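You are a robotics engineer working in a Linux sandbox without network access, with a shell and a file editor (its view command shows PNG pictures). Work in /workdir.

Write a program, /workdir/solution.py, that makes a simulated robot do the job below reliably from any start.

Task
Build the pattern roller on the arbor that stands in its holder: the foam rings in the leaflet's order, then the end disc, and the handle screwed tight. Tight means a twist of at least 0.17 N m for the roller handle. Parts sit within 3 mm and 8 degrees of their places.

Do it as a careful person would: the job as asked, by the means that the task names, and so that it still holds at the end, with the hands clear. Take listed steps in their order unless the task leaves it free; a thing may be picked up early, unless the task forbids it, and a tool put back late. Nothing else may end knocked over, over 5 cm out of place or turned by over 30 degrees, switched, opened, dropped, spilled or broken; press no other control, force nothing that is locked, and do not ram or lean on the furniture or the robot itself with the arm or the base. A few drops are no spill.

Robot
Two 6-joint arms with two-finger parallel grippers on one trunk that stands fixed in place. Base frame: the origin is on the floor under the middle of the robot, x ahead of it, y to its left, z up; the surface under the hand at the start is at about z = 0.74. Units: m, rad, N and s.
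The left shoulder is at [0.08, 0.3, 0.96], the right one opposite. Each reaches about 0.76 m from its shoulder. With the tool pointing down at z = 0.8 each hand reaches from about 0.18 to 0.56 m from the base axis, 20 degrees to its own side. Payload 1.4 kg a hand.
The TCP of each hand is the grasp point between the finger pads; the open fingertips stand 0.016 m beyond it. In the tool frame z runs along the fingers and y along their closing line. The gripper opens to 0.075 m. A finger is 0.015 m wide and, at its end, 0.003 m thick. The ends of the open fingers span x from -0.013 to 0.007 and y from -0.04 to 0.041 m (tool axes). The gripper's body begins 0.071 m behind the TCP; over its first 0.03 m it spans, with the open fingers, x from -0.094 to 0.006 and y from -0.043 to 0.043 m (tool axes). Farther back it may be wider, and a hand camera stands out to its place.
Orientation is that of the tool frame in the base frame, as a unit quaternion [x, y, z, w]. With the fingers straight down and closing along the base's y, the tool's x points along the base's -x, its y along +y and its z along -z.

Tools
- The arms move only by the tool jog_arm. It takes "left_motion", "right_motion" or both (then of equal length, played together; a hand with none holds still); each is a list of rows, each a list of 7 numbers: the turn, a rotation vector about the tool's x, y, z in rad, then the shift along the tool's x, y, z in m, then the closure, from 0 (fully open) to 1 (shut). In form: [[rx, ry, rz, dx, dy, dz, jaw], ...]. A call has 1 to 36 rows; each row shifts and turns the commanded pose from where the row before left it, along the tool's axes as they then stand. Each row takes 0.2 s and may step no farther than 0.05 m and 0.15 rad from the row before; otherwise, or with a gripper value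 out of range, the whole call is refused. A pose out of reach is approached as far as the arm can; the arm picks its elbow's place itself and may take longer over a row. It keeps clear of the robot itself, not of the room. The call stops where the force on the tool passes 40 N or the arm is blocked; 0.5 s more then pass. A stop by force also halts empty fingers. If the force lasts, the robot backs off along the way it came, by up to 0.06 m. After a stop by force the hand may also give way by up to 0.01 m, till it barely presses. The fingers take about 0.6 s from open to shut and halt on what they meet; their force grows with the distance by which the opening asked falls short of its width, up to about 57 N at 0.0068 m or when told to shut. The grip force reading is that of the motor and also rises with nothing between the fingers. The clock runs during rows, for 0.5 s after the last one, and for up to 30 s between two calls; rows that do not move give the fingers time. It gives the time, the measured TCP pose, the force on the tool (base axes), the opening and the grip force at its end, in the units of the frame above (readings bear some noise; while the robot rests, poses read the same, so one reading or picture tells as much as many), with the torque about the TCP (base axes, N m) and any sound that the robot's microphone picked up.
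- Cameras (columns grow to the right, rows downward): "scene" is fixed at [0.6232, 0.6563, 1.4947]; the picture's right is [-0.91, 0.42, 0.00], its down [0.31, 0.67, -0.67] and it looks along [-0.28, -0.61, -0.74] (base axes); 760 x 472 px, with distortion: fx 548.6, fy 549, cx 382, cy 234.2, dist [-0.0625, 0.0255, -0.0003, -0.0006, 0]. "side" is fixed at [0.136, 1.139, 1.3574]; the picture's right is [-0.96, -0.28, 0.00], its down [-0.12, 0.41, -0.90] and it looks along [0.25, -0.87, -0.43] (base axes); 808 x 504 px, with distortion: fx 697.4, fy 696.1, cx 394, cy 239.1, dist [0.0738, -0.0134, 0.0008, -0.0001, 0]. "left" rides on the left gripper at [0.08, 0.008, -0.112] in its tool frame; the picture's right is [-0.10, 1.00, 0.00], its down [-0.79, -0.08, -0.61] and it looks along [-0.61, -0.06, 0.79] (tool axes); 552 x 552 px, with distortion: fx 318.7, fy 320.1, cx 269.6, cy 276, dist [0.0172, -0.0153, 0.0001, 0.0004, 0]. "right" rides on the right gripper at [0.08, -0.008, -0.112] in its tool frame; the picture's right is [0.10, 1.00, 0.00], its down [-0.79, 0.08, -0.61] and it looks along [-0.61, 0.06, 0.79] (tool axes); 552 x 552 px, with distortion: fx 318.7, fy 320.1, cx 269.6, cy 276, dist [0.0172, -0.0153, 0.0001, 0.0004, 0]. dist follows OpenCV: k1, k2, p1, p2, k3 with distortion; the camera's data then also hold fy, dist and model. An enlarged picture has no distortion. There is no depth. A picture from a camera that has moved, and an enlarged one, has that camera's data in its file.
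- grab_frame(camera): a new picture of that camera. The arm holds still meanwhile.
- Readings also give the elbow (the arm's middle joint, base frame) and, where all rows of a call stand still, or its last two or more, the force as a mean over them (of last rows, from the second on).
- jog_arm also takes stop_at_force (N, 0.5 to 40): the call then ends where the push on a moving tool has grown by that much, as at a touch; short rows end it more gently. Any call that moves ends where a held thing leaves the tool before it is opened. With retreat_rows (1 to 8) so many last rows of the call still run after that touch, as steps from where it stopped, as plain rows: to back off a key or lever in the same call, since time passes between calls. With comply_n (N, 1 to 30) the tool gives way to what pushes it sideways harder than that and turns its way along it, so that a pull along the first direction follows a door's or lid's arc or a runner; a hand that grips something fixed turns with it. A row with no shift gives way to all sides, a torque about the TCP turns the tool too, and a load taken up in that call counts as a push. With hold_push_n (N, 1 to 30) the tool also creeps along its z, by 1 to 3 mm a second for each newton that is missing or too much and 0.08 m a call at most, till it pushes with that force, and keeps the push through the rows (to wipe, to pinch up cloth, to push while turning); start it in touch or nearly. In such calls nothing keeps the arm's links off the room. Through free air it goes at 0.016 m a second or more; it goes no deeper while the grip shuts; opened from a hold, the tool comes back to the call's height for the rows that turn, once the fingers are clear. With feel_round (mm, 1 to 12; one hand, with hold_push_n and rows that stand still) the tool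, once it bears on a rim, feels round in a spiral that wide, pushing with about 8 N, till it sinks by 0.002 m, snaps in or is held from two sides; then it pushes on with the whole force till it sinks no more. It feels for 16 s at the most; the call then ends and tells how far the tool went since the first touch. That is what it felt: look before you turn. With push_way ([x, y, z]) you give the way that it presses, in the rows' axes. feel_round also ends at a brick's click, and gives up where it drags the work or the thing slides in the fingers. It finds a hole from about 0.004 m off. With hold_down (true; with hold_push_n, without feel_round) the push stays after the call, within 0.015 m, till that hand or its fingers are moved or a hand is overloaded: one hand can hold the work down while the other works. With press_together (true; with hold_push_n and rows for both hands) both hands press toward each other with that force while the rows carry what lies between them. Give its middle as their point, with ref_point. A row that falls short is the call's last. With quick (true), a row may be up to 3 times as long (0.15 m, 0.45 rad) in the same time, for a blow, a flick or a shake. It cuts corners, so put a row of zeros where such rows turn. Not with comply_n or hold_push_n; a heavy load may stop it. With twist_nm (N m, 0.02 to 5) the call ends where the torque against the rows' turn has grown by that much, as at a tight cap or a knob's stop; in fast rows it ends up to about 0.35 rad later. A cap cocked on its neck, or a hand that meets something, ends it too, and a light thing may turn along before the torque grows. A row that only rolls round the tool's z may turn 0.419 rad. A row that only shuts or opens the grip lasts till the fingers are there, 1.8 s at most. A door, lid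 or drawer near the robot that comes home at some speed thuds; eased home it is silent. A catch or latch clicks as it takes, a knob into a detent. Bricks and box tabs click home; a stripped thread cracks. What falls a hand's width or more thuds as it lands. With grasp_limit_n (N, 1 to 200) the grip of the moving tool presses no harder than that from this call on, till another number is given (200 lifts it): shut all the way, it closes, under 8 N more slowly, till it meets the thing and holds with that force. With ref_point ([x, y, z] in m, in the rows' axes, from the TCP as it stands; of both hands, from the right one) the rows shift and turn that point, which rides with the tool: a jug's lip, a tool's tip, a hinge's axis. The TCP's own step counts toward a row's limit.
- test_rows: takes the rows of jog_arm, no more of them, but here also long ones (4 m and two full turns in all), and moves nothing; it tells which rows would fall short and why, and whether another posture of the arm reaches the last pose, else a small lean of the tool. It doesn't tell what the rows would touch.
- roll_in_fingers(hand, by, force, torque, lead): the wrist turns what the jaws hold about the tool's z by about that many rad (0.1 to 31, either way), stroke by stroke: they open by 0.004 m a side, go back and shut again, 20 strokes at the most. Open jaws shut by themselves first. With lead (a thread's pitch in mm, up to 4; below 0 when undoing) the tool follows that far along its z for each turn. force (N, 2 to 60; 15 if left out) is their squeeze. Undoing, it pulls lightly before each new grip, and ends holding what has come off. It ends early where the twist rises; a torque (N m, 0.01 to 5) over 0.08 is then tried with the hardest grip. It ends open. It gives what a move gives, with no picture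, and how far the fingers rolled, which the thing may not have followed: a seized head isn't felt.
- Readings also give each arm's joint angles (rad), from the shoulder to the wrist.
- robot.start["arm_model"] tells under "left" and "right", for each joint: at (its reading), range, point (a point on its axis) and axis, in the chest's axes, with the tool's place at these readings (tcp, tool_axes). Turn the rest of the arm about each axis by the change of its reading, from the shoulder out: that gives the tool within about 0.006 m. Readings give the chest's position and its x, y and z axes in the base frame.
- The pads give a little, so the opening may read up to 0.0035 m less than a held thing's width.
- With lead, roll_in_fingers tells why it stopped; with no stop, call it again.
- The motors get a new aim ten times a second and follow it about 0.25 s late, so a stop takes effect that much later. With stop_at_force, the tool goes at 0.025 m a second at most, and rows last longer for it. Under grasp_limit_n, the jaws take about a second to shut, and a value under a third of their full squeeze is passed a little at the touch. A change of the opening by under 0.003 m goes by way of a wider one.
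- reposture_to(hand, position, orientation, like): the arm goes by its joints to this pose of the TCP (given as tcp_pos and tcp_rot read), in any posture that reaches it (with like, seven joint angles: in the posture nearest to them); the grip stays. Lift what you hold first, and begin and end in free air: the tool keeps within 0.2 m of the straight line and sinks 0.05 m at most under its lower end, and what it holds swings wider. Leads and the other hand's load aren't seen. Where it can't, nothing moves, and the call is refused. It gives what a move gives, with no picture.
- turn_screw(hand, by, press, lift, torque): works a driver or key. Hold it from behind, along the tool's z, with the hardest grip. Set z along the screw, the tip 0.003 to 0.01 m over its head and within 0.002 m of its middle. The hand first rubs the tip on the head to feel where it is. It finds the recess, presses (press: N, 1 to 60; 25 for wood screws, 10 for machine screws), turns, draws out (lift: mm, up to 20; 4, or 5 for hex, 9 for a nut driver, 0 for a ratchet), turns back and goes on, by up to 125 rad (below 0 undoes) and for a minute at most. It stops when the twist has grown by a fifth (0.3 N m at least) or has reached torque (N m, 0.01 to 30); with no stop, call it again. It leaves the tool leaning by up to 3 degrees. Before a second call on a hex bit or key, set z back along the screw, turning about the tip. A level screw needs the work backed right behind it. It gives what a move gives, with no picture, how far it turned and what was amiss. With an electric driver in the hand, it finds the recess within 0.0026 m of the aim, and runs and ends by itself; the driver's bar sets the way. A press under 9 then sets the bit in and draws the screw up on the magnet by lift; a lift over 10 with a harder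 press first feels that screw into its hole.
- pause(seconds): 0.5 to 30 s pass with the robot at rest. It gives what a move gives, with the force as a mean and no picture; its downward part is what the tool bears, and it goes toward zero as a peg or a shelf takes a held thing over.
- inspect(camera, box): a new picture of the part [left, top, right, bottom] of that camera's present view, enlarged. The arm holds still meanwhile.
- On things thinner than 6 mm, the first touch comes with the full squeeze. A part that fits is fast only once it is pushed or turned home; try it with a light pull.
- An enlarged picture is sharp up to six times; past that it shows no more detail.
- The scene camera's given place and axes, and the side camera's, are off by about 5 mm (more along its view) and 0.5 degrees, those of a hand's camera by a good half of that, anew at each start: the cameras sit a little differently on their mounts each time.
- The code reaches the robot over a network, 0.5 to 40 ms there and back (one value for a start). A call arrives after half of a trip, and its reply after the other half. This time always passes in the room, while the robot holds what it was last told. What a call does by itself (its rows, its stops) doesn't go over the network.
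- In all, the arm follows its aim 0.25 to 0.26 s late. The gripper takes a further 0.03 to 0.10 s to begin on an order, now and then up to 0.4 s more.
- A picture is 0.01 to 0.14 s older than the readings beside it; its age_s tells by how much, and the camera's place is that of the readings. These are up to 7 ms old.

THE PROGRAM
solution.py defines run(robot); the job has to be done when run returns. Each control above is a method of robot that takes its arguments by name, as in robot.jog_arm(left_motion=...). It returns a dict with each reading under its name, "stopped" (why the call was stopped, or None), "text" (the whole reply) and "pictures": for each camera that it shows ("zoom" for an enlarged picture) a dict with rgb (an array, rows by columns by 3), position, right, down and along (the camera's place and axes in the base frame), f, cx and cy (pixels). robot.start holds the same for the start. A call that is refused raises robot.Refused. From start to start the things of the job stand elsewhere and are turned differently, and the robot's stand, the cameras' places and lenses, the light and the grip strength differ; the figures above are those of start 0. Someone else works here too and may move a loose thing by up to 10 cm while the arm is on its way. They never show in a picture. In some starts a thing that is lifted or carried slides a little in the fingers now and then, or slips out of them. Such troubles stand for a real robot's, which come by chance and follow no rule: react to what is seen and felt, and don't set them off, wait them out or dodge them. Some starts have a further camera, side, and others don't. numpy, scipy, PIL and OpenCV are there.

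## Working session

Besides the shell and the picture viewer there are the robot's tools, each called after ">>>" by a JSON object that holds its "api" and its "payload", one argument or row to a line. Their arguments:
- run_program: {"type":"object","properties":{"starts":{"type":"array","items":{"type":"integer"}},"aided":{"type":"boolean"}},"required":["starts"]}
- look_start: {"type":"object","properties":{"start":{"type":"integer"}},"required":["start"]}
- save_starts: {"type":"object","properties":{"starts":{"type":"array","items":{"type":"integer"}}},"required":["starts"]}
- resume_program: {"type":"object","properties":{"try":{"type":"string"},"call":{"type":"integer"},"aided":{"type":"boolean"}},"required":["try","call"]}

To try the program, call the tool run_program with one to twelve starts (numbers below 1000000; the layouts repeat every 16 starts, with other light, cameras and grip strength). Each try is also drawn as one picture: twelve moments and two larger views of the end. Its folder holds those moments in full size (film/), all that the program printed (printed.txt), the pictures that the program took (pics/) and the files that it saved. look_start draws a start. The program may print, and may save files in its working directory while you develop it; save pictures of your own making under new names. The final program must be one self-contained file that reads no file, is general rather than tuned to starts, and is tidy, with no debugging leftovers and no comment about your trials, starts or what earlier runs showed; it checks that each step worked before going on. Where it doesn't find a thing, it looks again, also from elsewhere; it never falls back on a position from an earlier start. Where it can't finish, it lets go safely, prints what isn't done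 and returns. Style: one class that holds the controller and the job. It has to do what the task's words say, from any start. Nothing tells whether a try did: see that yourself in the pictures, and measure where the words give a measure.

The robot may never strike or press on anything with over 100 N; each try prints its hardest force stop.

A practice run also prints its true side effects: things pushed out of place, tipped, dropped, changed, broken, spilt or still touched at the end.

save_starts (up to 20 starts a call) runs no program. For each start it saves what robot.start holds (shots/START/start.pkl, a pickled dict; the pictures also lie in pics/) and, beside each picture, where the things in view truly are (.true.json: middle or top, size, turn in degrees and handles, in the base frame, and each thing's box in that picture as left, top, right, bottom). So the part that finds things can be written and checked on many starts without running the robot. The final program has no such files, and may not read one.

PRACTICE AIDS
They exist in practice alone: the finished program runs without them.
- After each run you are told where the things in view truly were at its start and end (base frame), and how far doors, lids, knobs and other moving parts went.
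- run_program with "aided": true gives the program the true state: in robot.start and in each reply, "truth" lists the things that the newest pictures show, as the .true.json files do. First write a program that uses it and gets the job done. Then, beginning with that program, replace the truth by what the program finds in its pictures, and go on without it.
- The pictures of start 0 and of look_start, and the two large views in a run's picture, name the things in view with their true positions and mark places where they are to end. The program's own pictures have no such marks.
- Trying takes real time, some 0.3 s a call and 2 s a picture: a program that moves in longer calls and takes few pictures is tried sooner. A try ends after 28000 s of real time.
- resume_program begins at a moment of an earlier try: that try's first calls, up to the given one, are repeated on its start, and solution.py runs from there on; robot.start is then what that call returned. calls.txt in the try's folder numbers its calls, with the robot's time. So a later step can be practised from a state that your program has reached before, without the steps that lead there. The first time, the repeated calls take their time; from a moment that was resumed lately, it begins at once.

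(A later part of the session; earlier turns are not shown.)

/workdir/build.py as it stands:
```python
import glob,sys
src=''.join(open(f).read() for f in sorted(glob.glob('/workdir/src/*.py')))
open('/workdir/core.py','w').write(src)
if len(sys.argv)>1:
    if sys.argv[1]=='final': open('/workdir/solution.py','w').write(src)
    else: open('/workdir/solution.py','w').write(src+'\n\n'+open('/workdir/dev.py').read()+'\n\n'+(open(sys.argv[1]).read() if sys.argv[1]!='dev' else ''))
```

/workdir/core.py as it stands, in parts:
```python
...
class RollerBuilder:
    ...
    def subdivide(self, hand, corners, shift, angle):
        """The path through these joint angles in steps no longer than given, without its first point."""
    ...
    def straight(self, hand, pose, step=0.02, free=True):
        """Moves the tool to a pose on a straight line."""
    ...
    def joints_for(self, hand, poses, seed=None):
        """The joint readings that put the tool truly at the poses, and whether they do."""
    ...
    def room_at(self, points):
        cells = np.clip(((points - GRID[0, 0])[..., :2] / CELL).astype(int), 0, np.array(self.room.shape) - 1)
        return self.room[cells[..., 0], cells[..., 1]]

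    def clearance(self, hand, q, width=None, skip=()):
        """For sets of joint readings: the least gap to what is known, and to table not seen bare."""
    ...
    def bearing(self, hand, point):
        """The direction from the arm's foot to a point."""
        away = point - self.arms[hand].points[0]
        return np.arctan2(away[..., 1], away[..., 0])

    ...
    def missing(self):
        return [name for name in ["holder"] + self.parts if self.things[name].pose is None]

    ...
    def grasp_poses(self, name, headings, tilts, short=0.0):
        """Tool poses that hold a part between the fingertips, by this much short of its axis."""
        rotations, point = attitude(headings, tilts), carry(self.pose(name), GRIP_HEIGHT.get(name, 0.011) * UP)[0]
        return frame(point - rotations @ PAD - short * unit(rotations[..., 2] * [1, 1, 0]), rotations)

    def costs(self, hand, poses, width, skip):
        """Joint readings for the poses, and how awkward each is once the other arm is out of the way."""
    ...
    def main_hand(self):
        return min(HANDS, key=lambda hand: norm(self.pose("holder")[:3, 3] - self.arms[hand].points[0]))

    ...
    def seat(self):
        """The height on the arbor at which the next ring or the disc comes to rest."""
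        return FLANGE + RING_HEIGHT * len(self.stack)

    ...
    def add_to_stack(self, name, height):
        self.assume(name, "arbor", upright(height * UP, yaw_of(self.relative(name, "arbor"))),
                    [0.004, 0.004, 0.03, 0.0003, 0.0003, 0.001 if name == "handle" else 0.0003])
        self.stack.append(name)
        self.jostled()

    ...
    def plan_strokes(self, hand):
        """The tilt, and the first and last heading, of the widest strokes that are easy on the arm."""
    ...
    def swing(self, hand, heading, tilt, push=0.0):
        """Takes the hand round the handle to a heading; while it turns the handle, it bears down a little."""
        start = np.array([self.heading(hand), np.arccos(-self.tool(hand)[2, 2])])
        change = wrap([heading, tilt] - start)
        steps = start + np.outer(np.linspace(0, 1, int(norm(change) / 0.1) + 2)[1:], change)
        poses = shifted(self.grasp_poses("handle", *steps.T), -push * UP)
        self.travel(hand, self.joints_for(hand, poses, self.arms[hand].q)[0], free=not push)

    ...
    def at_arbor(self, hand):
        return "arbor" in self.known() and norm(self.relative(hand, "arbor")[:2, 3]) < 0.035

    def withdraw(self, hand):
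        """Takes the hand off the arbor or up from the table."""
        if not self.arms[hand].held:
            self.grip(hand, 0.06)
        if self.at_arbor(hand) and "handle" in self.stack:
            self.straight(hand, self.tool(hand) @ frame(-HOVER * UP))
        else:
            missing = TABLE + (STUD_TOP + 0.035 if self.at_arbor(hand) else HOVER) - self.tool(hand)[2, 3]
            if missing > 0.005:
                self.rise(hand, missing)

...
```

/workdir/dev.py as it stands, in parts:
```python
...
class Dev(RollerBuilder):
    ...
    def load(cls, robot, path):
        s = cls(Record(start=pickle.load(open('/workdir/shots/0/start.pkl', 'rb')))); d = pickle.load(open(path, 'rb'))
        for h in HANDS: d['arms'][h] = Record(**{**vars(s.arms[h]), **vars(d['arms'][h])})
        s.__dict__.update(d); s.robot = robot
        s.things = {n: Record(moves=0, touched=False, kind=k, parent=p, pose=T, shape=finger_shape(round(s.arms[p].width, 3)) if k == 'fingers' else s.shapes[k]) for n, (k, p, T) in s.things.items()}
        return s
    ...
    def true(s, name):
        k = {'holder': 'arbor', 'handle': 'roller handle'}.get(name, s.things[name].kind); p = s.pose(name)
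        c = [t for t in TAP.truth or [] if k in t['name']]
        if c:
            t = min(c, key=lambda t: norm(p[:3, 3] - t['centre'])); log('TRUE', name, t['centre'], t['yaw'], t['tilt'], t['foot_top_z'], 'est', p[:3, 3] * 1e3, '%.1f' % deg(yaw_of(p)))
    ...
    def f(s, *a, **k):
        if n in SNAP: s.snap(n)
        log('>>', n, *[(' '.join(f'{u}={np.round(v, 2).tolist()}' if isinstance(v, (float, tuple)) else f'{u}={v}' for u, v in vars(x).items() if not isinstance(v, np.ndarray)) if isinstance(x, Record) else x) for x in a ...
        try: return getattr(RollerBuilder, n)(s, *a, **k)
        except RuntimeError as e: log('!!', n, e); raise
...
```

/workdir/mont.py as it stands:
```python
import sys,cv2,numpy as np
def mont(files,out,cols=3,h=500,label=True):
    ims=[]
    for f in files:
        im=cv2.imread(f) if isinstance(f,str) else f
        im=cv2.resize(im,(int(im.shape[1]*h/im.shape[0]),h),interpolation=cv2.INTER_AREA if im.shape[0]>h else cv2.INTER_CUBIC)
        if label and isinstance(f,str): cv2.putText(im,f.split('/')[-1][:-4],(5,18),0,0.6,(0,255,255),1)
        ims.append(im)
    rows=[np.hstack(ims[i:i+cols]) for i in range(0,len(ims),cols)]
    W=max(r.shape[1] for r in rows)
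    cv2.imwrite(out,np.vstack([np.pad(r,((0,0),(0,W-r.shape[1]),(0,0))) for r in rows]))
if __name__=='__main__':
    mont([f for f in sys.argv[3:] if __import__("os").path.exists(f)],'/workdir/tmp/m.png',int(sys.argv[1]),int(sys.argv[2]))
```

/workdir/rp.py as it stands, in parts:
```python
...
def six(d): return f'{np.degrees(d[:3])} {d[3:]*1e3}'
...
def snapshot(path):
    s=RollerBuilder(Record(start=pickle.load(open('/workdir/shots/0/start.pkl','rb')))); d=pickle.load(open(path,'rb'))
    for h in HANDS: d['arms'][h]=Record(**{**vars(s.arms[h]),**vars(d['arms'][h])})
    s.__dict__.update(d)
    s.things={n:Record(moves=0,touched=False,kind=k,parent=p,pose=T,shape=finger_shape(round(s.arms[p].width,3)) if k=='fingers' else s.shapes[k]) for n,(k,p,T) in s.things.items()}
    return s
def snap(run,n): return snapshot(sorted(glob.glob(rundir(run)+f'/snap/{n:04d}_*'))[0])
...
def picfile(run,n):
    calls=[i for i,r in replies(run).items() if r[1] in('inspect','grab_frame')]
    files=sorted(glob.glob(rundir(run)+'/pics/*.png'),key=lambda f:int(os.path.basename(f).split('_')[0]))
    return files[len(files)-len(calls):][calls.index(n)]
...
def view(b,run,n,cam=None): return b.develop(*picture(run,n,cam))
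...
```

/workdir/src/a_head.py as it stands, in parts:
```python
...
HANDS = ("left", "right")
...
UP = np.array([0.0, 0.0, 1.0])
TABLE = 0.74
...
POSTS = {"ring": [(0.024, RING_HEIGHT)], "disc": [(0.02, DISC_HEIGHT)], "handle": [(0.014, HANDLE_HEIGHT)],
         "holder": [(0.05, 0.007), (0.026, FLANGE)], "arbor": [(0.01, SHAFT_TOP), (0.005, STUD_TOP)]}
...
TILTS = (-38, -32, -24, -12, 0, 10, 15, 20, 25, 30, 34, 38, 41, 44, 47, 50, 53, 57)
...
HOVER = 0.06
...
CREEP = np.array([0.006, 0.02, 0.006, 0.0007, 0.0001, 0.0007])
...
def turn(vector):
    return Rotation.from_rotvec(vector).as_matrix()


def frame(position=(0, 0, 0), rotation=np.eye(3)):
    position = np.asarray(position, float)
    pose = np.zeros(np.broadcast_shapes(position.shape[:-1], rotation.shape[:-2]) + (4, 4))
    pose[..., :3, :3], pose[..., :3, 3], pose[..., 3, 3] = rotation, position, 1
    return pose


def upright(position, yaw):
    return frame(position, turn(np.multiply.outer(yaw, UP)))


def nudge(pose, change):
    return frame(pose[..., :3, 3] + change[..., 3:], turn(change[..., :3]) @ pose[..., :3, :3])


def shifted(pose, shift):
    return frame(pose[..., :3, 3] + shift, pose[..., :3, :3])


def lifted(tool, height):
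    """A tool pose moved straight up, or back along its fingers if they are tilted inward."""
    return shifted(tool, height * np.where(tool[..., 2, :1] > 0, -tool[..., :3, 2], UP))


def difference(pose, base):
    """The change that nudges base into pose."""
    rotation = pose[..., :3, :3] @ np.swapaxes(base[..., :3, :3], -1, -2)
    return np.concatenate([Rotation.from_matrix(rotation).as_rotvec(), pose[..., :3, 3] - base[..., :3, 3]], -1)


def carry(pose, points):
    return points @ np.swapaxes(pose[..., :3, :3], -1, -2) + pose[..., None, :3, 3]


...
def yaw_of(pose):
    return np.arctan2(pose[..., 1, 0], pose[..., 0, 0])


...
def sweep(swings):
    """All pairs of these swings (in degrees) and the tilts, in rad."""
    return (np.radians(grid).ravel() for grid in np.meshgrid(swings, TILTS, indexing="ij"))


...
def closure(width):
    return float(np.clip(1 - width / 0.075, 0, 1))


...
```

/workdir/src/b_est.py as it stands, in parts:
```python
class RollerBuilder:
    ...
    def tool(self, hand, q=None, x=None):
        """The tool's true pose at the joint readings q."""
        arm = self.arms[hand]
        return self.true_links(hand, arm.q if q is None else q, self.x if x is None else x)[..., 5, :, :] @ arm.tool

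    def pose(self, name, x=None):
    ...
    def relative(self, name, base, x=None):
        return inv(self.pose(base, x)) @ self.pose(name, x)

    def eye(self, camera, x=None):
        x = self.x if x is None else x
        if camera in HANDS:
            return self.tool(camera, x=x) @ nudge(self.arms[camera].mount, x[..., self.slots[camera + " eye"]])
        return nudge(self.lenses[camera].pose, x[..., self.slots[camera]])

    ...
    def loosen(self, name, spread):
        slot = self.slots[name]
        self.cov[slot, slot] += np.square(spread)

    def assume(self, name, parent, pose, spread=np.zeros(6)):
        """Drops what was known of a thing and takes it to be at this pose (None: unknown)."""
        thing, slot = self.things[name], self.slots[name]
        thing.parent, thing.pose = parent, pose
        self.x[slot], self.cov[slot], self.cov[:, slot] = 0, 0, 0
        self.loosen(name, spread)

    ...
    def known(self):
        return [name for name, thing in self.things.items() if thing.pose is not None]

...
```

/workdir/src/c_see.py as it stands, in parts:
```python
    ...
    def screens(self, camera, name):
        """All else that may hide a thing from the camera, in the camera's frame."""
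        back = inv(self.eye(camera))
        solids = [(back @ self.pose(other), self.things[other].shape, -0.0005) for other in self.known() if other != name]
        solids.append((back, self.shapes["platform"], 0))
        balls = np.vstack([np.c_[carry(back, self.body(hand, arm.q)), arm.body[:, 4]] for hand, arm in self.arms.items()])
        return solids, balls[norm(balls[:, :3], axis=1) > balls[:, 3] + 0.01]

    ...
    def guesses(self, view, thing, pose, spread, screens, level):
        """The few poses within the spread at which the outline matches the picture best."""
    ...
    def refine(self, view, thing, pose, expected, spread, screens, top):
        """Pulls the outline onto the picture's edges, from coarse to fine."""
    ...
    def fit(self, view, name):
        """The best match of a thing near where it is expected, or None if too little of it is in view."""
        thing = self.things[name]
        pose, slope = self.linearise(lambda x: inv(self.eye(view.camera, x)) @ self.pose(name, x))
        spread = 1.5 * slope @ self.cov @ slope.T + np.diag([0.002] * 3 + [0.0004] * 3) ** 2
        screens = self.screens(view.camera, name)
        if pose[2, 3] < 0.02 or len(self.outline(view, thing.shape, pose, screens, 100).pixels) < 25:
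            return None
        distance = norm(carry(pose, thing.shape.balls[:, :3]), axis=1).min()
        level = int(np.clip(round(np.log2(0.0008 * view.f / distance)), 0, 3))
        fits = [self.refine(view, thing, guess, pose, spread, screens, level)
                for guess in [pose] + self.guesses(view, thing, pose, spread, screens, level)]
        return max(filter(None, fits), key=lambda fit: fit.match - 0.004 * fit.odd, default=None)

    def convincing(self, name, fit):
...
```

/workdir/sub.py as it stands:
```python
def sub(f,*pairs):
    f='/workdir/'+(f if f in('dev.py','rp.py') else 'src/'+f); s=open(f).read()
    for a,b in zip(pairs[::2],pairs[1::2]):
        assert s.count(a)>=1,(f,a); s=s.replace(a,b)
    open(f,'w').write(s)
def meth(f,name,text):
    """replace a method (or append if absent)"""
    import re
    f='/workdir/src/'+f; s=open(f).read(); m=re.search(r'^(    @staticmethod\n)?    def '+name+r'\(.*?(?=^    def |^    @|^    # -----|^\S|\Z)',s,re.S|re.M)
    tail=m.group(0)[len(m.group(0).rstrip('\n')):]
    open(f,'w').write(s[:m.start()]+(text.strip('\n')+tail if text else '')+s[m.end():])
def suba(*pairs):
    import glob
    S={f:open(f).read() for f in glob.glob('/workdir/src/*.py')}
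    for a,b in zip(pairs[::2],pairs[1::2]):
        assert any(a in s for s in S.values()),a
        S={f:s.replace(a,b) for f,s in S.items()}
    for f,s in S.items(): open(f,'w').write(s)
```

```bash
cd /workdir && ./lg 22 89 195 217 'moved|obs.*ring.*True' | cut -c1-140; ./lg 22 87 79 88 'moved|obs.*True|travel'; grep -E 'STROKES|>> screw' runs/022_start77/log.txt; grep -E 'STROKE |GAP' runs/022_start77/log.txt | awk '/GAP/{printf "\nG%s: ",$3} /STROKE/{printf "%s>%s(%s) ",$3,$5,$6}'; ls runs/022_start89/dbg | awk -F_ '$1>=199 && $1<=216' | tr '\n' ' '
```

```text
[195] travel right 3 err [-2.1 -2.5 -4.3 4.6 3.3 -0.3] [ 1.1 -1.7 2.6] mv 
[196] obs right disc: True m0.84 c0.71 o0.6 s1.00
[197] travel right 2 err [-2.3 0.9 -2.9 4.8 1.6 -2.1] [ 0.1 -1.9 -0.1] mv [ 1.5 39.4 12.0 -49.7 -3.4 0.0]
[199] travel right 4 err [ 0.5 12.2 -10.2 7.1 0.4 -1.5] [-0.8 -0.0 -4.7] mv 
[200] obs right disc: True m0.83 c0.51 o0.0 s0.84
[200] >> mount right
[200] >> bring right
[201] travel right 2 err [-0.0 3.1 4.8 -5.1 -0.3 1.6] [ 0.1 0.2 -2.8] mv 
[202] obs right disc: True m0.64 c0.78 o0.0 s0.83
[202] obs right arbor: True m0.66 c1.00 o0.6 s0.14
[203] obs scene disc: True m0.56 c1.00 o0.7 s0.39
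[203] obs scene arbor: True m0.76 c1.00 o1.0 s0.12
[204] obs side disc: True m0.81 c1.00 o3.7 s0.60
[204] obs side arbor: True m0.44 c1.00 o0.1 s0.14
[204] seen rel [ 0.0 -0.1 0.0] [ 1.1 -0.5 228.1] F [-0.8, -1.4, -1.1] [0.05, -0.02, 0.02] w 0.0385 39.0
[204] >> line_up right 0.208 5.148721293383272 (0.04, 0.0006, 0.0025)
[205] travel right 2 err [-0.1 -0.7 2.6 1.4 2.1 0.5] [-0.4 -0.8 -0.8] mv 
[206] travel right 1 err [-0.1 -0.1 0.0 4.2 2.9 -0.0] [-0.3 -1.0 -0.5] mv [ 0.0 0.0 0.0 -5.1 -2.9 0.0]
[207] travel right 1 err [ 0.3 -0.0 -0.1 4.1 3.3 0.0] [-0.4 -0.8 -0.5] mv [ 0.0 0.0 0.0 -4.1 -3.3 0.0]
[208] travel right 1 err [ 0.8 0.0 -0.0 -0.1 0.1 -0.0] [-0.2 0.3 0.0] mv [ 0.0 0.0 0.0 -3.9 0.0 7.2]
[209] obs right disc: True m0.67 c0.29 o0.0 s0.84
[209] obs right ribbed ring 2: None m0.38 c1.00 o3.2 s0.09
[209] obs right arbor: True m0.51 c1.00 o0.3 s0.08
[210] obs scene disc: True m0.60 c0.80 o1.5 s0.36
[211] obs side disc: True m0.78 c0.93 o0.7 s0.61
[211] obs side arbor: True m0.72 c1.00 o0.1 s0.07
[211] seen rel [-0.5 -0.4 0.0] [ -0.0 0.2 211.9] F [0.5, 1.2, -0.6] [-0.02, 0.04, -0.01] w 0.0385 39.1
[212] travel right 1 err [ 0.3 1.0 -0.0 0.0 -0.2 -0.0] [-0.1 0.1 -0.5] mv [ 0.0 21.8 0.0 0.0 0.0 0.0]
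[213] obs right disc: False m0.32 c0.25 o0.1 s0.75
[213] !! mount the disc is not seen in the right hand
[213] >> free_hands
[216] obs right disc: True m0.64 c1.00 o1.2 s0.89
[217] travel right 2 err [ 0.2 -1.2 10.2 -6.0 0.4 0.4] [-0.6 -0.4 -2.4] mv 
[217] >> set_down right
[79] >> check_arbor
[79] >> park left
[79] >> vantage right 0.25 0 0.6
[82] search right diamond ring 1 False 
[82] >> park left
[82] >> vantage right 0.25 0.6 0.6
[84] obs right holder: None m0.63 c0.17 o49.2 s0.13
[85] search right diamond ring 1 False 
[85] >> park left
[85] >> vantage right 0.25 -0.6 0.6
[88] search right diamond ring 1 True [ 479.0 -262.1 740.0]
[88] >> fetch diamond
[88] >> pick cost=0.06 name=diamond ring 1 hand=right grasp=[-0.43, 0.44, 0.0] direct=True
[88] >> park left
[308] >> screw t=695.2 real=1325 cpu=199
[308] STROKES [ 47.0   4.4 -65.6]

G4.82: 0>-66(-0.03) 
G4.59: -5>-65(0.08) 
G4.38: -4>-65(0.03) 
G4.17: -5>-66(0.08) 
G3.96: -5>-65(0.08) 
G3.76: -5>-66(0.0) 
G3.54: -6>-66(0.05) 
G3.31: -5>-66(0.01) 
G3.13: -5>-65(0.07) 
G2.92: -5>-66(0.0) 
G2.44: -5>-66(-0.02) 
G2.21: -6>-65(0.06) 
G1.97: -5>-66(0.0) 
G1.76: -5>-66(0.05) 
G1.56: -5>-66(0.08) 
G1.34: -6>-65(0.09) 
G1.14: -5>-66(0.11) 
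G0.92: -5>-66(0.1) 
G0.74: -5>-15(0.05) -15>-26(0.02) -26>-37(0.04) -37>-50(0.03) -50>-65(0.05) 
G0.50: -4>-18(0.05) -18>-31(0.06) -31>-44(0.05) -44>-57(0.0) -57>-66(0.02) 
G0.32: -6>-20(0.01) -20>-34(0.06) -34>-47(0.02) -47>-60(0.02) -60>-66(-0.02) 
G0.10: -5>-19(0.06) -19>-31(0.05) -31>-44(0.07) -44>-55(0.04) -55>-66(0.02) 
G-0.08: -6>-17(0.05) -17>-31(0.06) -31>-43(0.01) -43>-55(0.05) -55>-65(0.11) 
G-0.17: -5>-15(0.07) -15>-25(0.15) -25>-32(0.16) -32>-40(0.28) -40>-42(0.34) -42>-45(0.34) -45>-41(-0.02) 
G-0.22: 0200_ri_disc.jpg 0202_ri_arbor.jpg 0202_ri_disc.jpg 0202_ri_dottedring2.jpg 0202_ri_ribbedring2.jpg 0203_sc_arbor.jpg 0203_sc_disc.jpg 0203_sc_dottedring2.jpg 0204_si_arbor.jpg 0204_si_disc.jpg 0204_si_dottedring2.jpg 0209_ri_arbor.jpg 0209_ri_disc.jpg 0209_ri_dottedring2.jpg 0209_ri_ribbedring2.jpg 0210_sc_disc.jpg 0210_sc_dottedring2.jpg 0211_si_arbor.jpg 0211_si_disc.jpg 0211_si_dottedring2.jpg 0213_ri_disc.jpg 
```

```bash
cd /workdir && python3 - <<'E'
from rp import *
from mont import mont
run=(22,89)
ims=[cv2.imread(picfile(run,n)) for n in (202,209,213)]+[cv2.imread(f'runs/022_start89/dbg/{n:04d}_ri_disc.jpg') for n in (202,209,213)]
mont(ims,'tmp/m.png',3,420)
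E
```

```text
(no output)
```

View /workdir/tmp/m.png

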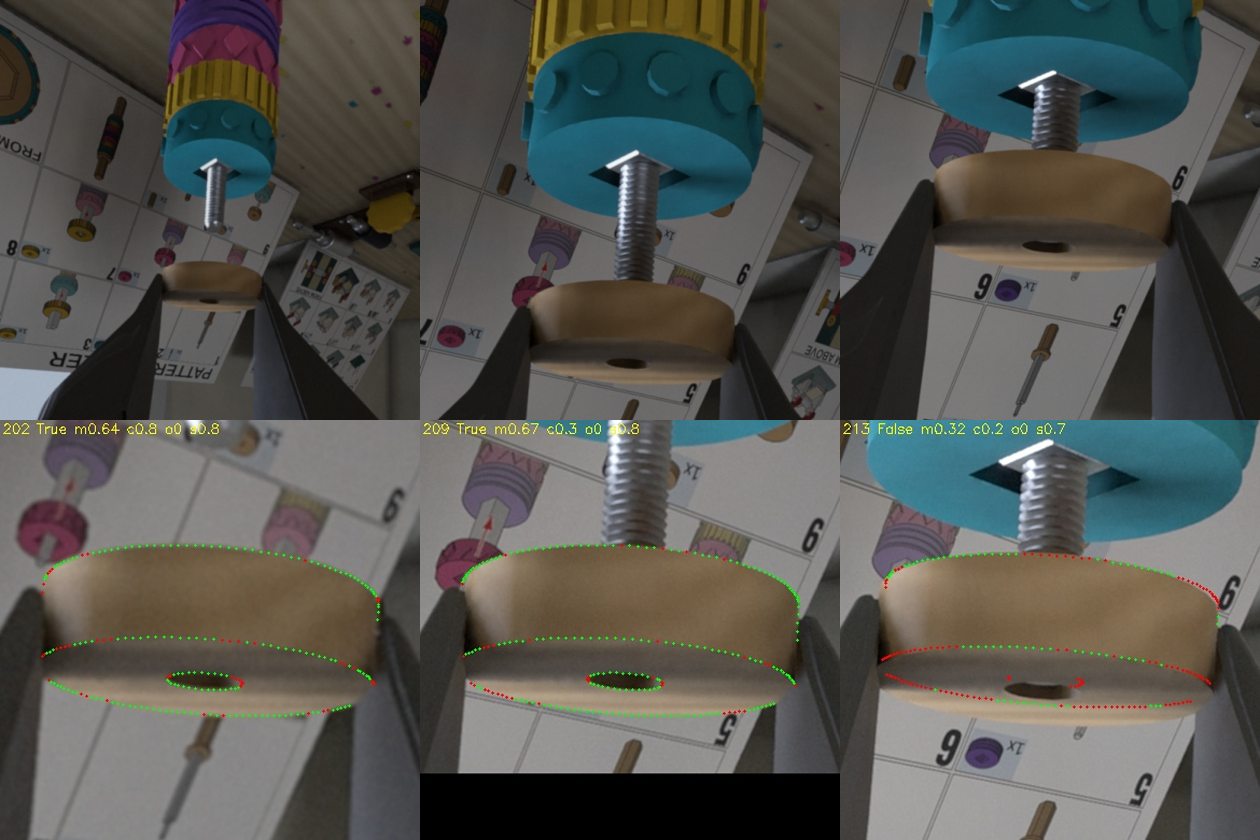

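```bash
cd /workdir && cat > t_d.py <<'E'
from rp import *
run=(22,89); b=snap(run,213); v=view(b,run,213); cov=b.cov
for k in (0,5,12,24):
    b.cov=cov.copy(); b.loosen('disc',k*CREEP); f=b.fit(v,'disc')
    print(k,'m%.2f o%.1f'%(f.match,f.odd),six(difference(inv(b.tool('right'))@b.eye('right')@f.pose,b.relative('disc','right'))))
for sp in ([.03,.1,.03,.002,.001,.002],[.03,.05,.03,.001,.001,.001],[.1,.1,.1,.002,.002,.002]):
    b.cov=cov.copy(); b.loosen('disc',sp); f=b.fit(v,'disc')
    print(sp,'m%.2f o%.1f'%(f.match,f.odd),six(difference(inv(b.tool('right'))@b.eye('right')@f.pose,b.relative('disc','right'))))
E
python3 t_d.py; cat runs/022_start*/log.txt runs/019_start*/log.txt | awk '/>> mount|>> start_thread/{f=1} /let_go/{f=0} f && /obs (left|right) (disc|handle)/{print $4,$6}' | sort | awk '{k=$1; v=substr($2,2); n[k]++; if(n[k]<=12) s[k]=s[k]" "v} END{for(k in s) print k,n[k],s[k]}'
```

```text
0 m0.32 o31.1 [-0.1  3.6 -0.1] [-1.2  0.3  4.6]
5 m0.32 o2.1 [0.1 3.6 0.3] [-1.5  0.4  5.1]
12 m0.35 o1.3 [ 0.8 12.4 -0.5] [-4.1  0.8  5.3]
24 m0.32 o0.2 [-2.2  3.5 -2.4] [-1.5  0.2  5.1]
[0.03, 0.1, 0.03, 0.002, 0.001, 0.002] m0.32 o4.4 [-0.0  3.6  0.2] [-1.4  0.4  5.1]
[0.03, 0.05, 0.03, 0.001, 0.001, 0.001] m0.32 o11.9 [-0.1  3.6  0.1] [-1.4  0.4  4.9]
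[0.1, 0.1, 0.1, 0.002, 0.002, 0.002] m0.32 o3.8 [0.4 3.6 0.2] [-1.3  0.2  4.8]
disc: 154  0.32 0.64 0.64 0.67 0.69 0.71 0.71 0.71 0.71 0.72 0.75 0.76
handle: 80  0.36 0.51 0.52 0.52 0.52 0.52 0.55 0.55 0.55 0.56 0.56 0.57
```

```bash
cd /workdir && cat > t_d.py <<'E'
from rp import *
run=(22,89); b=snap(run,213); v=view(b,run,213); cov=b.cov
rng=np.random.default_rng(0); rel=b.relative('disc','right'); C=inv(b.eye('right'))@b.tool('right'); scr=b.screens('right','disc'); out=[]
for i in range(400):
    p=C@nudge(rel,rng.normal(size=6)*[.05,.12,.05,.004,.001,.005])
    f=b.refine(v,b.things['disc'],p,p,np.diag([.1]*3+[.005]*3)**2,scr,3)
    if f: out.append((f.match,six(difference(inv(C)@f.pose,rel))))
for o in sorted(out)[::-1][:8]: print('%.2f'%o[0],o[1])
print(v.f,norm((C@rel)[:3,3]))
E
python3 t_d.py; grep -n 'handle: .* m0.36' runs/0{19,22}_start*/log.txt
```

```text
0.74 [ 4.7 -0.0  5.1] [-0.0  0.1  0.2]
0.74 [-0.3 -0.0 -0.1] [-0.0  0.1  0.2]
0.74 [-0.3 -0.0 -0.1] [-0.0  0.1  0.2]
0.74 [-5.5 -0.0 -5.5] [-0.0  0.1  0.2]
0.74 [-0.4 -0.0 -0.2] [-0.0  0.1  0.2]
0.73 [-5.7 -0.0 -5.7] [-0.0  0.1  0.2]
0.73 [ 3.6 -0.0  4.0] [-0.0  0.1  0.2]
0.73 [-5.6 -0.0 -5.7] [-0.0  0.1  0.2]
1198.0 0.1551608656690659
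runs/022_start83/log.txt:545:[226]    obs left handle: True m0.36 c0.79 o0.3 s0.85
```

```bash
cd /workdir && cat > t_d.py <<'E'
from rp import *
run=(22,89); b=snap(run,213); v=view(b,run,213); cov=b.cov
rel=b.relative('disc','right'); C=inv(b.eye('right'))@b.tool('right')
o=b.outline; r=b.refine; ON=[0]
def outline(view,model,pose,screens,count):
    l=o(view,model,pose,screens,count)
    if count==260: print('    ',len(l.pixels),'%.2f'%l.share,six(difference(inv(C)@pose,rel)))
    return l
def refine(*a):
    f=r(*a); print('->',f and (round(f.match,2),round(f.odd,1))); return f
b.outline=outline; b.refine=refine
b.fit(v,'disc')
E
python3 t_d.py
```

```text
     224 0.84 [ 0.0  0.0 -0.0] [-0.0  0.0 -0.0]
     214 0.80 [ 0.1  4.7 -0.1] [ 1.0 -0.0  1.0]
     214 0.80 [ 0.0  4.9 -0.0] [1.0 0.0 1.0]
     209 0.79 [ 0.1  5.0 -0.3] [0.7 0.1 1.5]
     200 0.75 [0.3 3.9 0.2] [-0.3  0.4  3.1]
     200 0.75 [-0.0  3.6 -0.0] [-1.1  0.4  4.5]
-> (np.float64(0.32), np.float64(31.1))
     223 0.84 [-0.0  0.5 -0.0] [ 0.1 -0.0  0.1]
     214 0.80 [ 0.1  4.9 -0.1] [ 1.0 -0.0  1.0]
     214 0.80 [ 0.0  4.9 -0.0] [1.0 0.0 1.0]
     209 0.79 [ 0.1  5.0 -0.3] [0.7 0.1 1.5]
     201 0.76 [0.3 4.0 0.2] [-0.3  0.4  3.0]
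     200 0.75 [0.1 3.6 0.1] [-1.0  0.4  4.3]
-> (np.float64(0.31), np.float64(32.0))
     224 0.84 [ 0.0  0.0 -0.0] [-0.0  0.0 -0.0]
     214 0.80 [ 0.1  4.7 -0.1] [ 1.0 -0.0  1.0]
     214 0.80 [ 0.0  4.9 -0.0] [1.0 0.0 1.0]
     209 0.79 [ 0.1  5.0 -0.3] [0.7 0.1 1.5]
     200 0.75 [0.3 3.9 0.2] [-0.3  0.4  3.1]
     200 0.75 [-0.0  3.6 -0.0] [-1.1  0.4  4.5]
-> (np.float64(0.32), np.float64(31.1))
     223 0.84 [ 0.0 -0.5  0.0] [-0.1  0.0 -0.1]
     214 0.80 [ 0.0  4.1 -0.0] [0.8 0.0 0.8]
     214 0.80 [ 0.0  4.9 -0.0] [1.0 0.1 1.0]
     212 0.80 [ 0.1  5.1 -0.3] [0.8 0.2 1.4]
     201 0.76 [0.3 4.0 0.1] [-0.2  0.4  3.0]
     200 0.75 [0.1 3.6 0.1] [-1.0  0.4  4.3]
-> (np.float64(0.31), np.float64(32.0))
```

```bash
cd /workdir && python3 - <<'E'
from sub import *
suba('''        fits = [self.refine(view, thing, guess, pose, spread, screens, level)
                for guess in [pose] + self.guesses(view, thing, pose, spread, screens, level)]
''','''        fits = [self.refine(view, thing, guess, pose, spread, screens, level)
                for guess in [pose] + self.guesses(view, thing, pose, spread, screens, level)]
        fits.append(self.refine(view, thing, pose, pose, spread, screens, level // 2))
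''')
E
python3 build.py final; cp -r src src_v4; cat t_plan.py; python3 - <<'E'
import json,glob,numpy as np,itertools
rows=[]
for k in range(16):
    T={}
    for f in glob.glob(f'/workdir/shots/{k}/pics/*.true.json'):
        for t in json.load(open(f))['things']: T[(t['name'],tuple(t['centre']))]=t
    a=[t for t in T.values() if t['name']=='roller arbor'][0]; c=np.array(a['centre'][:2]); y=np.radians(a['yaw']+90); R=np.array([[np.cos(y),np.sin(y)],[-np.sin(y),np.cos(y)]])
    P=[t for t in T.values() if t['name'] in('dotted ring','ribbed ring','diamond pattern ring','striped ring','end disc','roller handle')]
    p=np.array([t['centre'][:2] for t in P]); q=(p-c)@R.T
    sh=np.minimum(np.linalg.norm(p-[.08,.3],axis=1),np.linalg.norm(p-[.08,-.3],axis=1))
    print(k,len(P),c,a['yaw'],'x',q[:,0].min().round(3),q[:,0].max().round(3),'y',q[:,1].min().round(3),q[:,1].max().round(3),'r',np.linalg.norm(q,axis=1).min().round(3),np.linalg.norm(q,axis=1).max().round(3),'sep',min(np.linalg.norm(a-b) for a,b in itertools.combinations(p,2)).round(3),'sh',sh.min().round(3),sh.max().round(3))
E
```

```text
# offline planning check on true layouts.  t_plan.py [moved N]
from rp import *
import time
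def world(k):
    st=pickle.load(open(f'shots/{k}/start.pkl','rb')); b=RollerBuilder(Record(start=st)); b.read(st)
    T={}
    for f in glob.glob(f'shots/{k}/pics/*.true.json'):
        d=json.load(open(f)); d=d if isinstance(d,list) else d.get('things',d)
        for t in d: T[(t['name'],tuple(np.round(t['centre'],2)))]=t
    free=list(b.parts)
    for t in T.values():
        p=upright([*t['centre'][:2],TABLE],np.radians(t['yaw']))
        if t['name']=='roller arbor': b.assume('holder',None,p); b.assume('arbor','holder',np.eye(4))
        for n in free:
            if {'handle':'roller handle','disc':'end disc'}.get(n,b.things[n].kind) in t['name']: b.assume(n,None,p); free.remove(n); break
    b.room[:]=0.3
    return b,free
if __name__=='__main__':
    rng=np.random.default_rng(1)
    for k in range(16):
        b,free=world(k); out=[]
        for kind in ORDER:
            names=[n for n in b.loose() if b.things[n].kind==kind and n in b.known()]
            if not names: continue
            p=min((b.plan_pick(n) for n in names),key=lambda p:p.cost)
            out.append(f"{kind[:3]}{p.hand[0]}{p.cost:.1f}{'' if p.direct else '*'}")
            P=b.pose(p.name)
            for _ in range(int(sys.argv[1]) if len(sys.argv)>1 else 0):
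                a=rng.uniform(0,6.28); Q=shifted(P,rng.uniform(.04,.1)*np.array([np.cos(a),np.sin(a),0]))
                if min(norm(Q[:2,3]-b.pose(o)[:2,3])-(.025 if o=='holder' else 0) for o in b.known() if o!=p.name and 'fing' not in o)<0.055: continue
                b.assume(p.name,None,Q); c=b.plan_pick(p.name).cost
                if np.isinf(c): out.append(f'INF{np.round(Q[:2,3]*1e3)}')
            b.add_to_stack(p.name,b.seat())
        print(k,free,np.round(b.pose('holder')[:2,3]*1e3),' '.join(out),flush=True)
0 9 [0.46 0.1 ] -90.0 x -0.149 0.144 y -0.286 0.255 r 0.06 0.322 sep 0.099 sh 0.252 0.551
1 9 [0.46 0.15] -90.0 x -0.17 0.104 y -0.205 0.256 r 0.103 0.257 sep 0.082 sh 0.21 0.51
2 9 [0.46 0.  ] -90.0 x -0.194 0.14 y -0.26 0.114 r 0.068 0.262 sep 0.071 sh 0.28 0.572
3 9 [0.51 0.15] -90.0 x -0.2 0.182 y -0.165 0.259 r 0.093 0.317 sep 0.077 sh 0.249 0.649
4 9 [0.46 0.1 ] -90.0 x -0.264 0.12 y -0.277 0.261 r 0.056 0.328 sep 0.068 sh 0.146 0.515
5 9 [0.46 0.05] -90.0 x -0.219 0.114 y -0.255 0.218 r 0.074 0.279 sep 0.067 sh 0.303 0.547
6 9 [ 0.46 -0.05] -90.0 x -0.215 0.142 y -0.266 0.12 r 0.106 0.331 sep 0.087 sh 0.184 0.574
7 9 [ 0.46 -0.05] -90.0 x -0.142 0.124 y -0.231 0.267 r 0.078 0.276 sep 0.064 sh 0.303 0.548
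8 9 [0.51 0.05] -90.0 x -0.168 0.121 y -0.211 0.259 r 0.13 0.261 sep 0.088 sh 0.301 0.626
9 9 [0.51 0.05] -90.0 x -0.142 0.196 y -0.243 0.217 r 0.091 0.276 sep 0.093 sh 0.29 0.645
10 9 [0.46 0.1 ] -90.0 x -0.194 0.177 y -0.226 0.184 r 0.108 0.287 sep 0.074 sh 0.217 0.584
11 9 [0.51 0.15] -90.0 x -0.125 0.088 y -0.201 0.265 r 0.099 0.282 sep 0.088 sh 0.322 0.575
12 9 [ 0.51 -0.05] -90.0 x -0.186 0.103 y -0.212 0.31 r 0.097 0.332 sep 0.085 sh 0.314 0.595
13 9 [0.56 0.  ] -90.0 x -0.184 0.144 y -0.277 0.242 r 0.102 0.309 sep 0.106 sh 0.331 0.65
14 9 [ 0.502 -0.361] -135.0 x -0.235 0.12 y -0.248 0.274 r 0.1 0.318 sep 0.089 sh 0.356 0.599
15 9 [0.46 0.15] -90.0 x -0.195 0.094 y -0.21 0.269 r 0.09 0.269 sep 0.073 sh 0.204 0.523
```

```bash
cd /workdir && mkdir -p tmp/first && for d in runs/019_* runs/022_*; do s=${d##*start}; f=$(ls $d/snap/*_fetch.pkl 2>/dev/null | head -1); [ -n "$f" ] && cp $f tmp/first/$((s%16)).pkl; done; ls tmp/first | wc -l
cat > t_mock.py <<'E'
# kinematic mock: runs the job's planning on random layouts.  t_mock.py first last
import os; os.environ['OMP_NUM_THREADS']=os.environ['OPENBLAS_NUM_THREADS']='1'
from rp import *
import time
cv2.setNumThreads(1)
class Refused(Exception): pass
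class Mock(RollerBuilder):
    def look(s,*a,**k): return None
    def observe(s,*a,**k): return True
    def scan(s,v): pass
    def anchor(s,h): pass
    def hunt(s,w):
        for n in s.missing(): s.assume(n,None,s.true[n])
        return True
    def check_arbor(s): pass
    def grip(s,hand,width,rows=3,**k):
        a=s.arms[hand]; a.jaw=closure(width)
        if width==0:
            n=min([n for n in s.parts if n in s.known()],key=lambda n:norm(s.relative(n,hand)[:3,3]-[0,0,.02])); width={'disc':.039,'handle':.0235}.get(n,.045)
        a.width=width
    def travel(s,hand,corners,jaw=None,step=.035,free=True):
        a=s.arms[hand]
        if jaw is not None: a.width=.075*(1-jaw)
        path=s.subdivide(hand,[a.q,*corners],.008,.05)
        near=lambda q:norm((s.tool(hand,q)[:2,3]-s.pose('arbor')[:2,3]))<.04
        skip=['table']+([s.target] if s.target and not a.held else [])+(s.stack+['arbor','holder'] if near(path[0]) and near(path[-1]) else [])+(s.stack+['arbor'] if 'handle' in s.stack else [])
        g=s.clearance(hand,path,None,skip)[0].min()
        if g<-0.002: s.out.append(f'GAP{g*1e3:.0f}@{sys._getframe(1).f_code.co_name}/{sys._getframe(2).f_code.co_name}')
        a.q=np.array(corners[-1])
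    def pick(s,p):
        s.true[p.name]=s.pose(p.name); s.target=p.name
        s.out.append(f"{p.name[:3]}{p.hand[0]}{p.cost:.1f}{'' if p.direct else '*'}"+(str(np.round(s.pose(p.name)[:2,3]*1e3).astype(int).tolist()).replace(' ','') if p.cost>5 else ''))
        return super().pick(p)
    def screw(s):
        hand=s.main_hand(); tilt,first,last=s.plan_strokes(hand); s.swing(hand,first,tilt); s.swing(hand,last,tilt)
    def attempt(s,*steps):
        try:
            for f in steps: f()
        except RuntimeError as e:
            m=[n for n in s.parts if n in str(e) and 'reach' in str(e)]
            t=f'<{e}{np.round(s.true[m[0]][:2,3]*1e3) if m else ""}>'
            if t not in s.out: s.out.append(t)
            return False
        return True
def layout(seed):
    rng=np.random.default_rng(seed); b=snapshot(f'tmp/first/{seed%16}.pkl'); b.__class__=Mock; b.out=[]; b.target=None
    b.robot=Record(Refused=Refused); H=b.pose('holder'); R=turn(UP*(np.radians(-45) if seed%16==14 else 0)); P=[]
    bare=b.room.copy()
    for n in b.parts:
        r=POSTS.get(n,POSTS['ring'])[0][0]
        while True:
            q=np.array([rng.uniform(-.27,.2),rng.uniform(-.3,.3),0]); p=H[:3,3]+R@q; p[2]=TABLE
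            sh=min(norm(p[:2]-[.08,y]) for y in(.3,-.3)); L=carry(inv(b.pose('leaflet')),p)[0]
            if norm(q)<.335 and abs(q).max()>.042+r and .14<sh<.655 and p[0]>.195 and L[2]>(r+.008)*.866 and all(norm(p-o)>.063 for o in P) and b.room_at(p)>r: break
        P.append(p); b.assume(n,None,upright(p,rng.uniform(0,6.28)))
    b.true={n:b.pose(n) for n in b.parts}
    return b
def play(seed):
    b=layout(seed); t=time.time(); b.read=lambda r:None; b.robot.start=None
    import io
    with contextlib.redirect_stdout(io.StringIO()) as f: b.run()
    print(seed,'OK  ' if 'built' in f.getvalue() else 'FAIL',np.round(b.pose('holder')[:2,3]*1e3).astype(int),' '.join(b.out),f'{time.time()-t:.0f}s',flush=True)
if __name__=='__main__':
    for seed in (range(*map(int,sys.argv[1].split(':'))) if ':' in sys.argv[1] else map(int,sys.argv[1:])): play(seed)
E
(python3 t_mock.py 0:48 > tmp/mock_a.txt 2>&1 &) ; timeout 560 python3 t_mock.py 48:96 > tmp/mock_b.txt 2>&1; cat tmp/mock_?.txt | wc -l;  cat tmp/mock_?.txt | grep -E 'FAIL|<|GAP|,|Error' | cut -c1-330
```

```text
16
62
0 OK   [463  97] dotl0.0 ribl0.0 dial0.0 strl1.0 dial0.0 ribl1.0 dotl2.6* dotl0.0 disl4.0 hanr1.9* hanl0.0 <a pose is out of the left arm's reach> 23s
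2 OK   [460   2] dotl0.3 ribl0.0 diar0.0 strl0.1 diar1.6 ribl0.0 dotl0.5 disr0.0 hanl0.0 <a pose is out of the left arm's reach> 16s
6 OK   [460 -48] dotr0.0 ribr0.0 dial0.1 strr0.0 diar1.0 ribl0.1 dotr0.2 disr0.0 hanr0.5 <a pose is out of the right arm's reach> 15s
7 OK   [462 -46] dotr0.1 ribr0.1 diar0.1 strr0.0 dial0.1 ribl0.4 dotl0.8 disr0.0 hanr0.9 <a pose is out of the right arm's reach> 19s
8 OK   [514  47] dotl0.1 ribl0.1 dial0.1 strl0.5 dial0.1 ribl0.2 dotr0.6 disl0.1 hanl0.4 <a pose is out of the left arm's reach> 15s
11 OK   [512 153] dotl0.0 ribl0.2 dial0.0 strl0.0 dial0.5 ribl0.3 dotl0.1 disl2.0 hanl0.1 <a pose is out of the left arm's reach> 17s
12 OK   [510 -49] dotr0.0 ribr0.2 diar0.2 strl0.7 diar0.2 ribr0.4 dotr0.2 disl2.3 hanr0.1 <a pose is out of the right arm's reach> 13s
16 OK   [463  97] dotl0.1 ribl0.1 diar0.6 strl0.4 dial1.4 ribr1.0 dotl0.1 disl0.3 hanl0.0 <a pose is out of the left arm's reach> 14s
18 OK   [460   2] dotr0.1 ribr0.0 diar0.0 strr0.0 dial0.3 ribr0.1 dotl0.1 disl0.6 hanl0.0 <a pose is out of the left arm's reach> 14s
21 FAIL [460  48] dotl0.0 ribl0.3 dial0.3 strl0.1 diar1.5 ribr0.4 dotr0.1 disl0.0 <the handle is out of reach[530.0  46.0]> 27s
22 OK   [460 -48] dotr0.1 ribr0.0 diar0.0 strr0.0 diar0.1 ribr0.3 dotr0.5 disl0.1 hanr0.0 <a pose is out of the right arm's reach> 16s
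23 OK   [462 -46] dotr0.1 ribr0.0 dial0.4 strl0.1 diar0.8 ribr0.0 dotl0.2 disl2.9* disl0.0 hanr0.1 <a pose is out of the right arm's reach> 23s
24 OK   [514  47] dotl0.1 ribl0.3 dial0.1 strr1.3 dial0.2 ribl0.4 dotl0.2 disl0.1 hanl0.4 <a pose is out of the left arm's reach> 16s
27 OK   [512 153] dotl0.0 ribl0.0 dial0.0 strl0.9 dial0.1 ribl0.1 dotl0.9 disl0.1 hanl0.2 <a pose is out of the left arm's reach> 17s
28 OK   [510 -49] dotr0.0 ribr0.4 diar0.1 strr0.1 dial0.7 ribr17.4*[585,-62] ribr0.1 dotr0.1 disl0.6 hanl2.6* hanr0.1 <a pose is out of the right arm's reach> 21s
48 OK   [463  97] dotl0.6 ribl0.0 dial0.1 strl0.1 dial0.0 ribl0.1 dotr1.6 disl0.0 hanl0.0 <a pose is out of the left arm's reach> 18s
50 OK   [460   2] dotl0.2 ribr0.0 dial0.0 strr0.0 diar0.1 ribr0.1 dotl2.7* dotl0.1 disl2.3 hanr3.2* hanl0.0 <a pose is out of the left arm's reach> 17s
54 OK   [460 -48] dotr0.0 ribr0.0 diar0.0 strl0.1 diar0.1 ribr0.1 dotl0.2 disr2.9* disr0.0 hanr0.0 <a pose is out of the right arm's reach> 18s
55 OK   [462 -46] dotr0.1 ribl0.9 diar0.0 strr0.4 dial0.2 ribr2.7* ribr0.0 dotl0.4 disr0.2 hanr0.0 <a pose is out of the right arm's reach> 17s
56 OK   [514  47] dotl0.4 ribl0.1 diar1.2 strl0.2 dial21.2*[584,74] GAP-2@straight/settle dial0.2 ribl0.6 dotr0.8 disl0.1 hanl0.4 <a pose is out of the left arm's reach> 17s
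58 OK   [465 100] dotl0.0 ribl0.1 dial0.1 strl0.5 diar1.8 ribl0.1 dotl0.0 disr0.5 hanr7.2*[212,35] hanl0.0 19s
59 OK   [512 153] dotl0.0 ribl0.0 dial0.0 strl0.1 dial0.0 ribl0.1 dotl0.0 disl0.0 hanl0.0 <a pose is out of the left arm's reach> 16s
60 OK   [510 -49] dotr0.0 ribr0.0 diar0.1 strr0.3 dial1.5 ribr0.3 dotr0.7 disr0.0 hanr1.8 <a pose is out of the right arm's reach> 13s
64 OK   [463  97] dotl2.4 ribl0.0 dial0.1 strl0.0 dial0.3 ribr0.8 dotl4.4* dotl0.0 disr2.4 hanl0.0 <a pose is out of the left arm's reach> 23s
66 OK   [460   2] dotl0.0 ribr0.0 diar0.0 strl0.2 dial0.1 ribl0.0 dotr0.0 disr1.4 hanl0.0 <a pose is out of the left arm's reach> 15s
70 OK   [460 -48] dotr0.1 ribr0.4 diar0.0 strr0.1 diar0.0 ribl0.4 dotr2.7* dotr0.0 disr0.0 hanr0.1 <a pose is out of the right arm's reach> 21s
71 OK   [462 -46] dotr0.0 ribr0.1 diar0.0 strr0.9 diar0.0 ribr0.2 dotr0.4 disl0.0 hanr0.2 <a pose is out of the right arm's reach> 18s
72 OK   [514  47] dotl0.1 ribl0.2 dial0.3 strl0.1 diar0.8 ribl3.3 dotr0.8 disr0.5 hanl0.4 <a pose is out of the left arm's reach> 15s
75 OK   [512 153] dotl0.9 ribl0.0 dial0.0 strr1.6* strl0.0 dial0.0 ribl0.4 dotr1.8* dotl0.0 disl0.0 hanl1.8 <a pose is out of the left arm's reach> 23s
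76 OK   [510 -49] dotr0.1 ribr0.1 diar0.1 strl1.1 dial0.8 ribr0.1 dotl0.8 disr0.4 hanr0.1 <a pose is out of the right arm's reach> 16s
```

```bash
cd /workdir && cat > t_d.py <<'E'
from t_mock import *
for k in range(16):
    b=layout(k)
    for n in b.parts: b.add_to_stack(n,b.seat() if n!='handle' else .193)
    h=b.main_hand(); tilt,first,last=b.plan_strokes(h); o=[]
    for hd in (first,(first+last)/2,last):
        P=b.grasp_poses('handle',hd,tilt); q=b.joints_for(h,P)[0]
        for G in (P@frame(-HOVER*UP),shifted(P,HOVER*UP)):
            q2=b.joints_for(h,G,q)[0]; d=difference(b.tool(h,q2),G); o.append('%.0f/%.0f'%(np.degrees(norm(d[:3])),norm(d[3:])*1e3))
        o.append('|')
    print(k,h,np.degrees([tilt,first,last]).round(),*o,np.round(q,2).tolist())
print(b.arms[h].limits.round(2).tolist())
E
python3 t_d.py; sleep 200; cat tmp/mock_a.txt | sed -E "s/<a pose is out of the [a-z]+ arm's reach> ([0-9]+s)$/\1/" | grep -E 'FAIL|<|GAP|,|Error' | cut -c1-330
```

```text
0 left [ 34.0  38.0 -92.0] 3/14 6/24 | 0/0 0/0 | 6/27 9/39 | [0.32, 0.64, 1.06, 1.33, 1.03, -1.19]
1 left [ 34.0  44.0 -86.0] 0/0 0/0 | 0/0 0/0 | 0/0 0/0 | [0.22, 0.49, 1.29, 1.19, 1.03, -1.2]
2 left [  41.0   28.0 -102.0] 8/33 3/81 | 0/0 0/0 | 5/20 0/48 | [0.49, 0.77, 0.87, 1.26, 0.9, -1.23]
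3 left [ 34.0  46.0 -84.0] 0/0 1/3 | 0/0 0/0 | 0/0 0/0 | [0.2, 0.61, 1.09, 1.17, 1.02, -1.18]
4 left [ 34.0  39.0 -91.0] 0/0 0/0 | 0/0 0/0 | 0/0 0/0 | [0.34, 0.54, 1.21, 1.17, 1.01, -1.31]
5 left [ 34.0  33.0 -97.0] 0/0 2/8 | 0/0 0/0 | 0/0 1/4 | [0.44, 0.62, 1.08, 1.19, 1.01, -1.21]
6 right [ 34.0  97.0 -33.0] 3/14 10/40 | 0/0 0/0 | 3/11 8/34 | [0.7, 0.66, 1.01, 1.25, 2.15, 1.23]
7 right [ 34.0  97.0 -33.0] 9/36 7/50 | 0/0 0/0 | 7/29 8/46 | [0.68, 0.7, 0.94, 1.31, 2.13, 1.19]
8 left [ 53.0  36.0 -94.0] 6/21 6/80 | 0/0 0/0 | 5/42 8/108 | [0.29, 0.9, 0.73, 1.31, 0.69, -1.26]
9 left [ 44.0  36.0 -94.0] 4/21 9/98 | 0/0 0/0 | 0/0 4/43 | [0.37, 0.78, 0.87, 1.17, 0.88, -1.23]
10 left [ 34.0  39.0 -91.0] 0/0 0/0 | 0/0 0/0 | 0/0 0/0 | [0.32, 0.56, 1.19, 1.2, 0.99, -1.21]
11 left [ 34.0  47.0 -83.0] 6/26 8/43 | 0/0 0/0 | 6/23 8/41 | [0.18, 0.7, 0.96, 1.29, 0.98, -1.21]
12 right [ 50.0  94.0 -36.0] 7/28 8/99 | 0/0 0/0 | 2/8 3/45 | [0.7, 0.81, 0.87, 1.2, 2.38, 1.25]
13 left [ 47.0   5.0 -65.0] 0/0 16/90 | 0/0 0/0 | 0/0 21/116 | [0.4, 0.87, 0.8, 0.85, 1.02, -0.55]
14 right [ 34.0  57.0 -73.0] 0/0 0/0 | 0/0 0/0 | 0/0 0/0 | [0.0, 0.51, 1.25, 1.14, 2.14, 1.19]
15 left [ 34.0  45.0 -85.0] 0/0 0/0 | 0/0 0/0 | 0/0 0/1 | [0.2, 0.51, 1.26, 1.22, 0.98, -1.24]
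[[-2.58, 3.02], [-1.54, 2.06], [0.03, 3.05], [-1.54, 1.54], [0.03, 3.11], [-2.06, 2.06]]
21 FAIL [460  48] dotl0.0 ribl0.3 dial0.3 strl0.1 diar1.5 ribr0.4 dotr0.1 disl0.0 <the handle is out of reach[530.0  46.0]> 27s
28 OK   [510 -49] dotr0.0 ribr0.4 diar0.1 strr0.1 dial0.7 ribr17.4*[585,-62] ribr0.1 dotr0.1 disl0.6 hanl2.6* hanr0.1 21s
```

```bash
cd /workdir && python3 - <<'E'
from sub import *
suba('''        if self.at_arbor(hand) and "handle" in self.stack:
            self.straight(''','''        if self.at_arbor(hand) and "handle" in self.stack:
            tilt, first, last = self.plan_strokes(hand)
            self.swing(hand, (first + last) / 2, tilt)
            self.straight(''')
E
python3 build.py final; cat > t_d.py <<'E'
from t_mock import *
b=layout(21)
for n in b.parts[:-1]: b.add_to_stack(n,b.seat())
print(np.degrees(yaw_of(b.pose('handle'))+np.pi/2)%60)
sw,ti=sweep(range(-100,101,5))
for h in HANDS:
    hd=b.bearing(h,b.pose('handle')[:3,3])+sw; g=b.grasp_poses('handle',hd,ti)
    c=np.maximum(*(b.costs(h,lifted(g,l),.048,('handle','table'))[1] for l in(0,HOVER))).reshape(-1,len(TILTS))
    print(h,[(round(np.degrees(a)),round(x,1),TILTS[i]) for a,x,i in zip(hd[::len(TILTS)],c.min(1).tolist(),c.argmin(1)) if x<99])
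E
python3 t_d.py; cat tmp/mock_a.txt | wc -l
```

```text
48.69400589713875
left [(-108, 2.4, 53), (-103, 2.4, 57), (-98, 2.5, 57), (-93, 13.0, 57), (-38, 15.5, 15), (-33, 2.9, 15), (-28, 2.4, 15), (-23, 8.5, 15), (32, 19.2, 15), (37, 18.2, 15), (67, 2.0, -12), (72, 1.0, -24)]
right [(91, 11.4, 57), (96, 2.4, 57), (101, 2.7, 57)]
45
```

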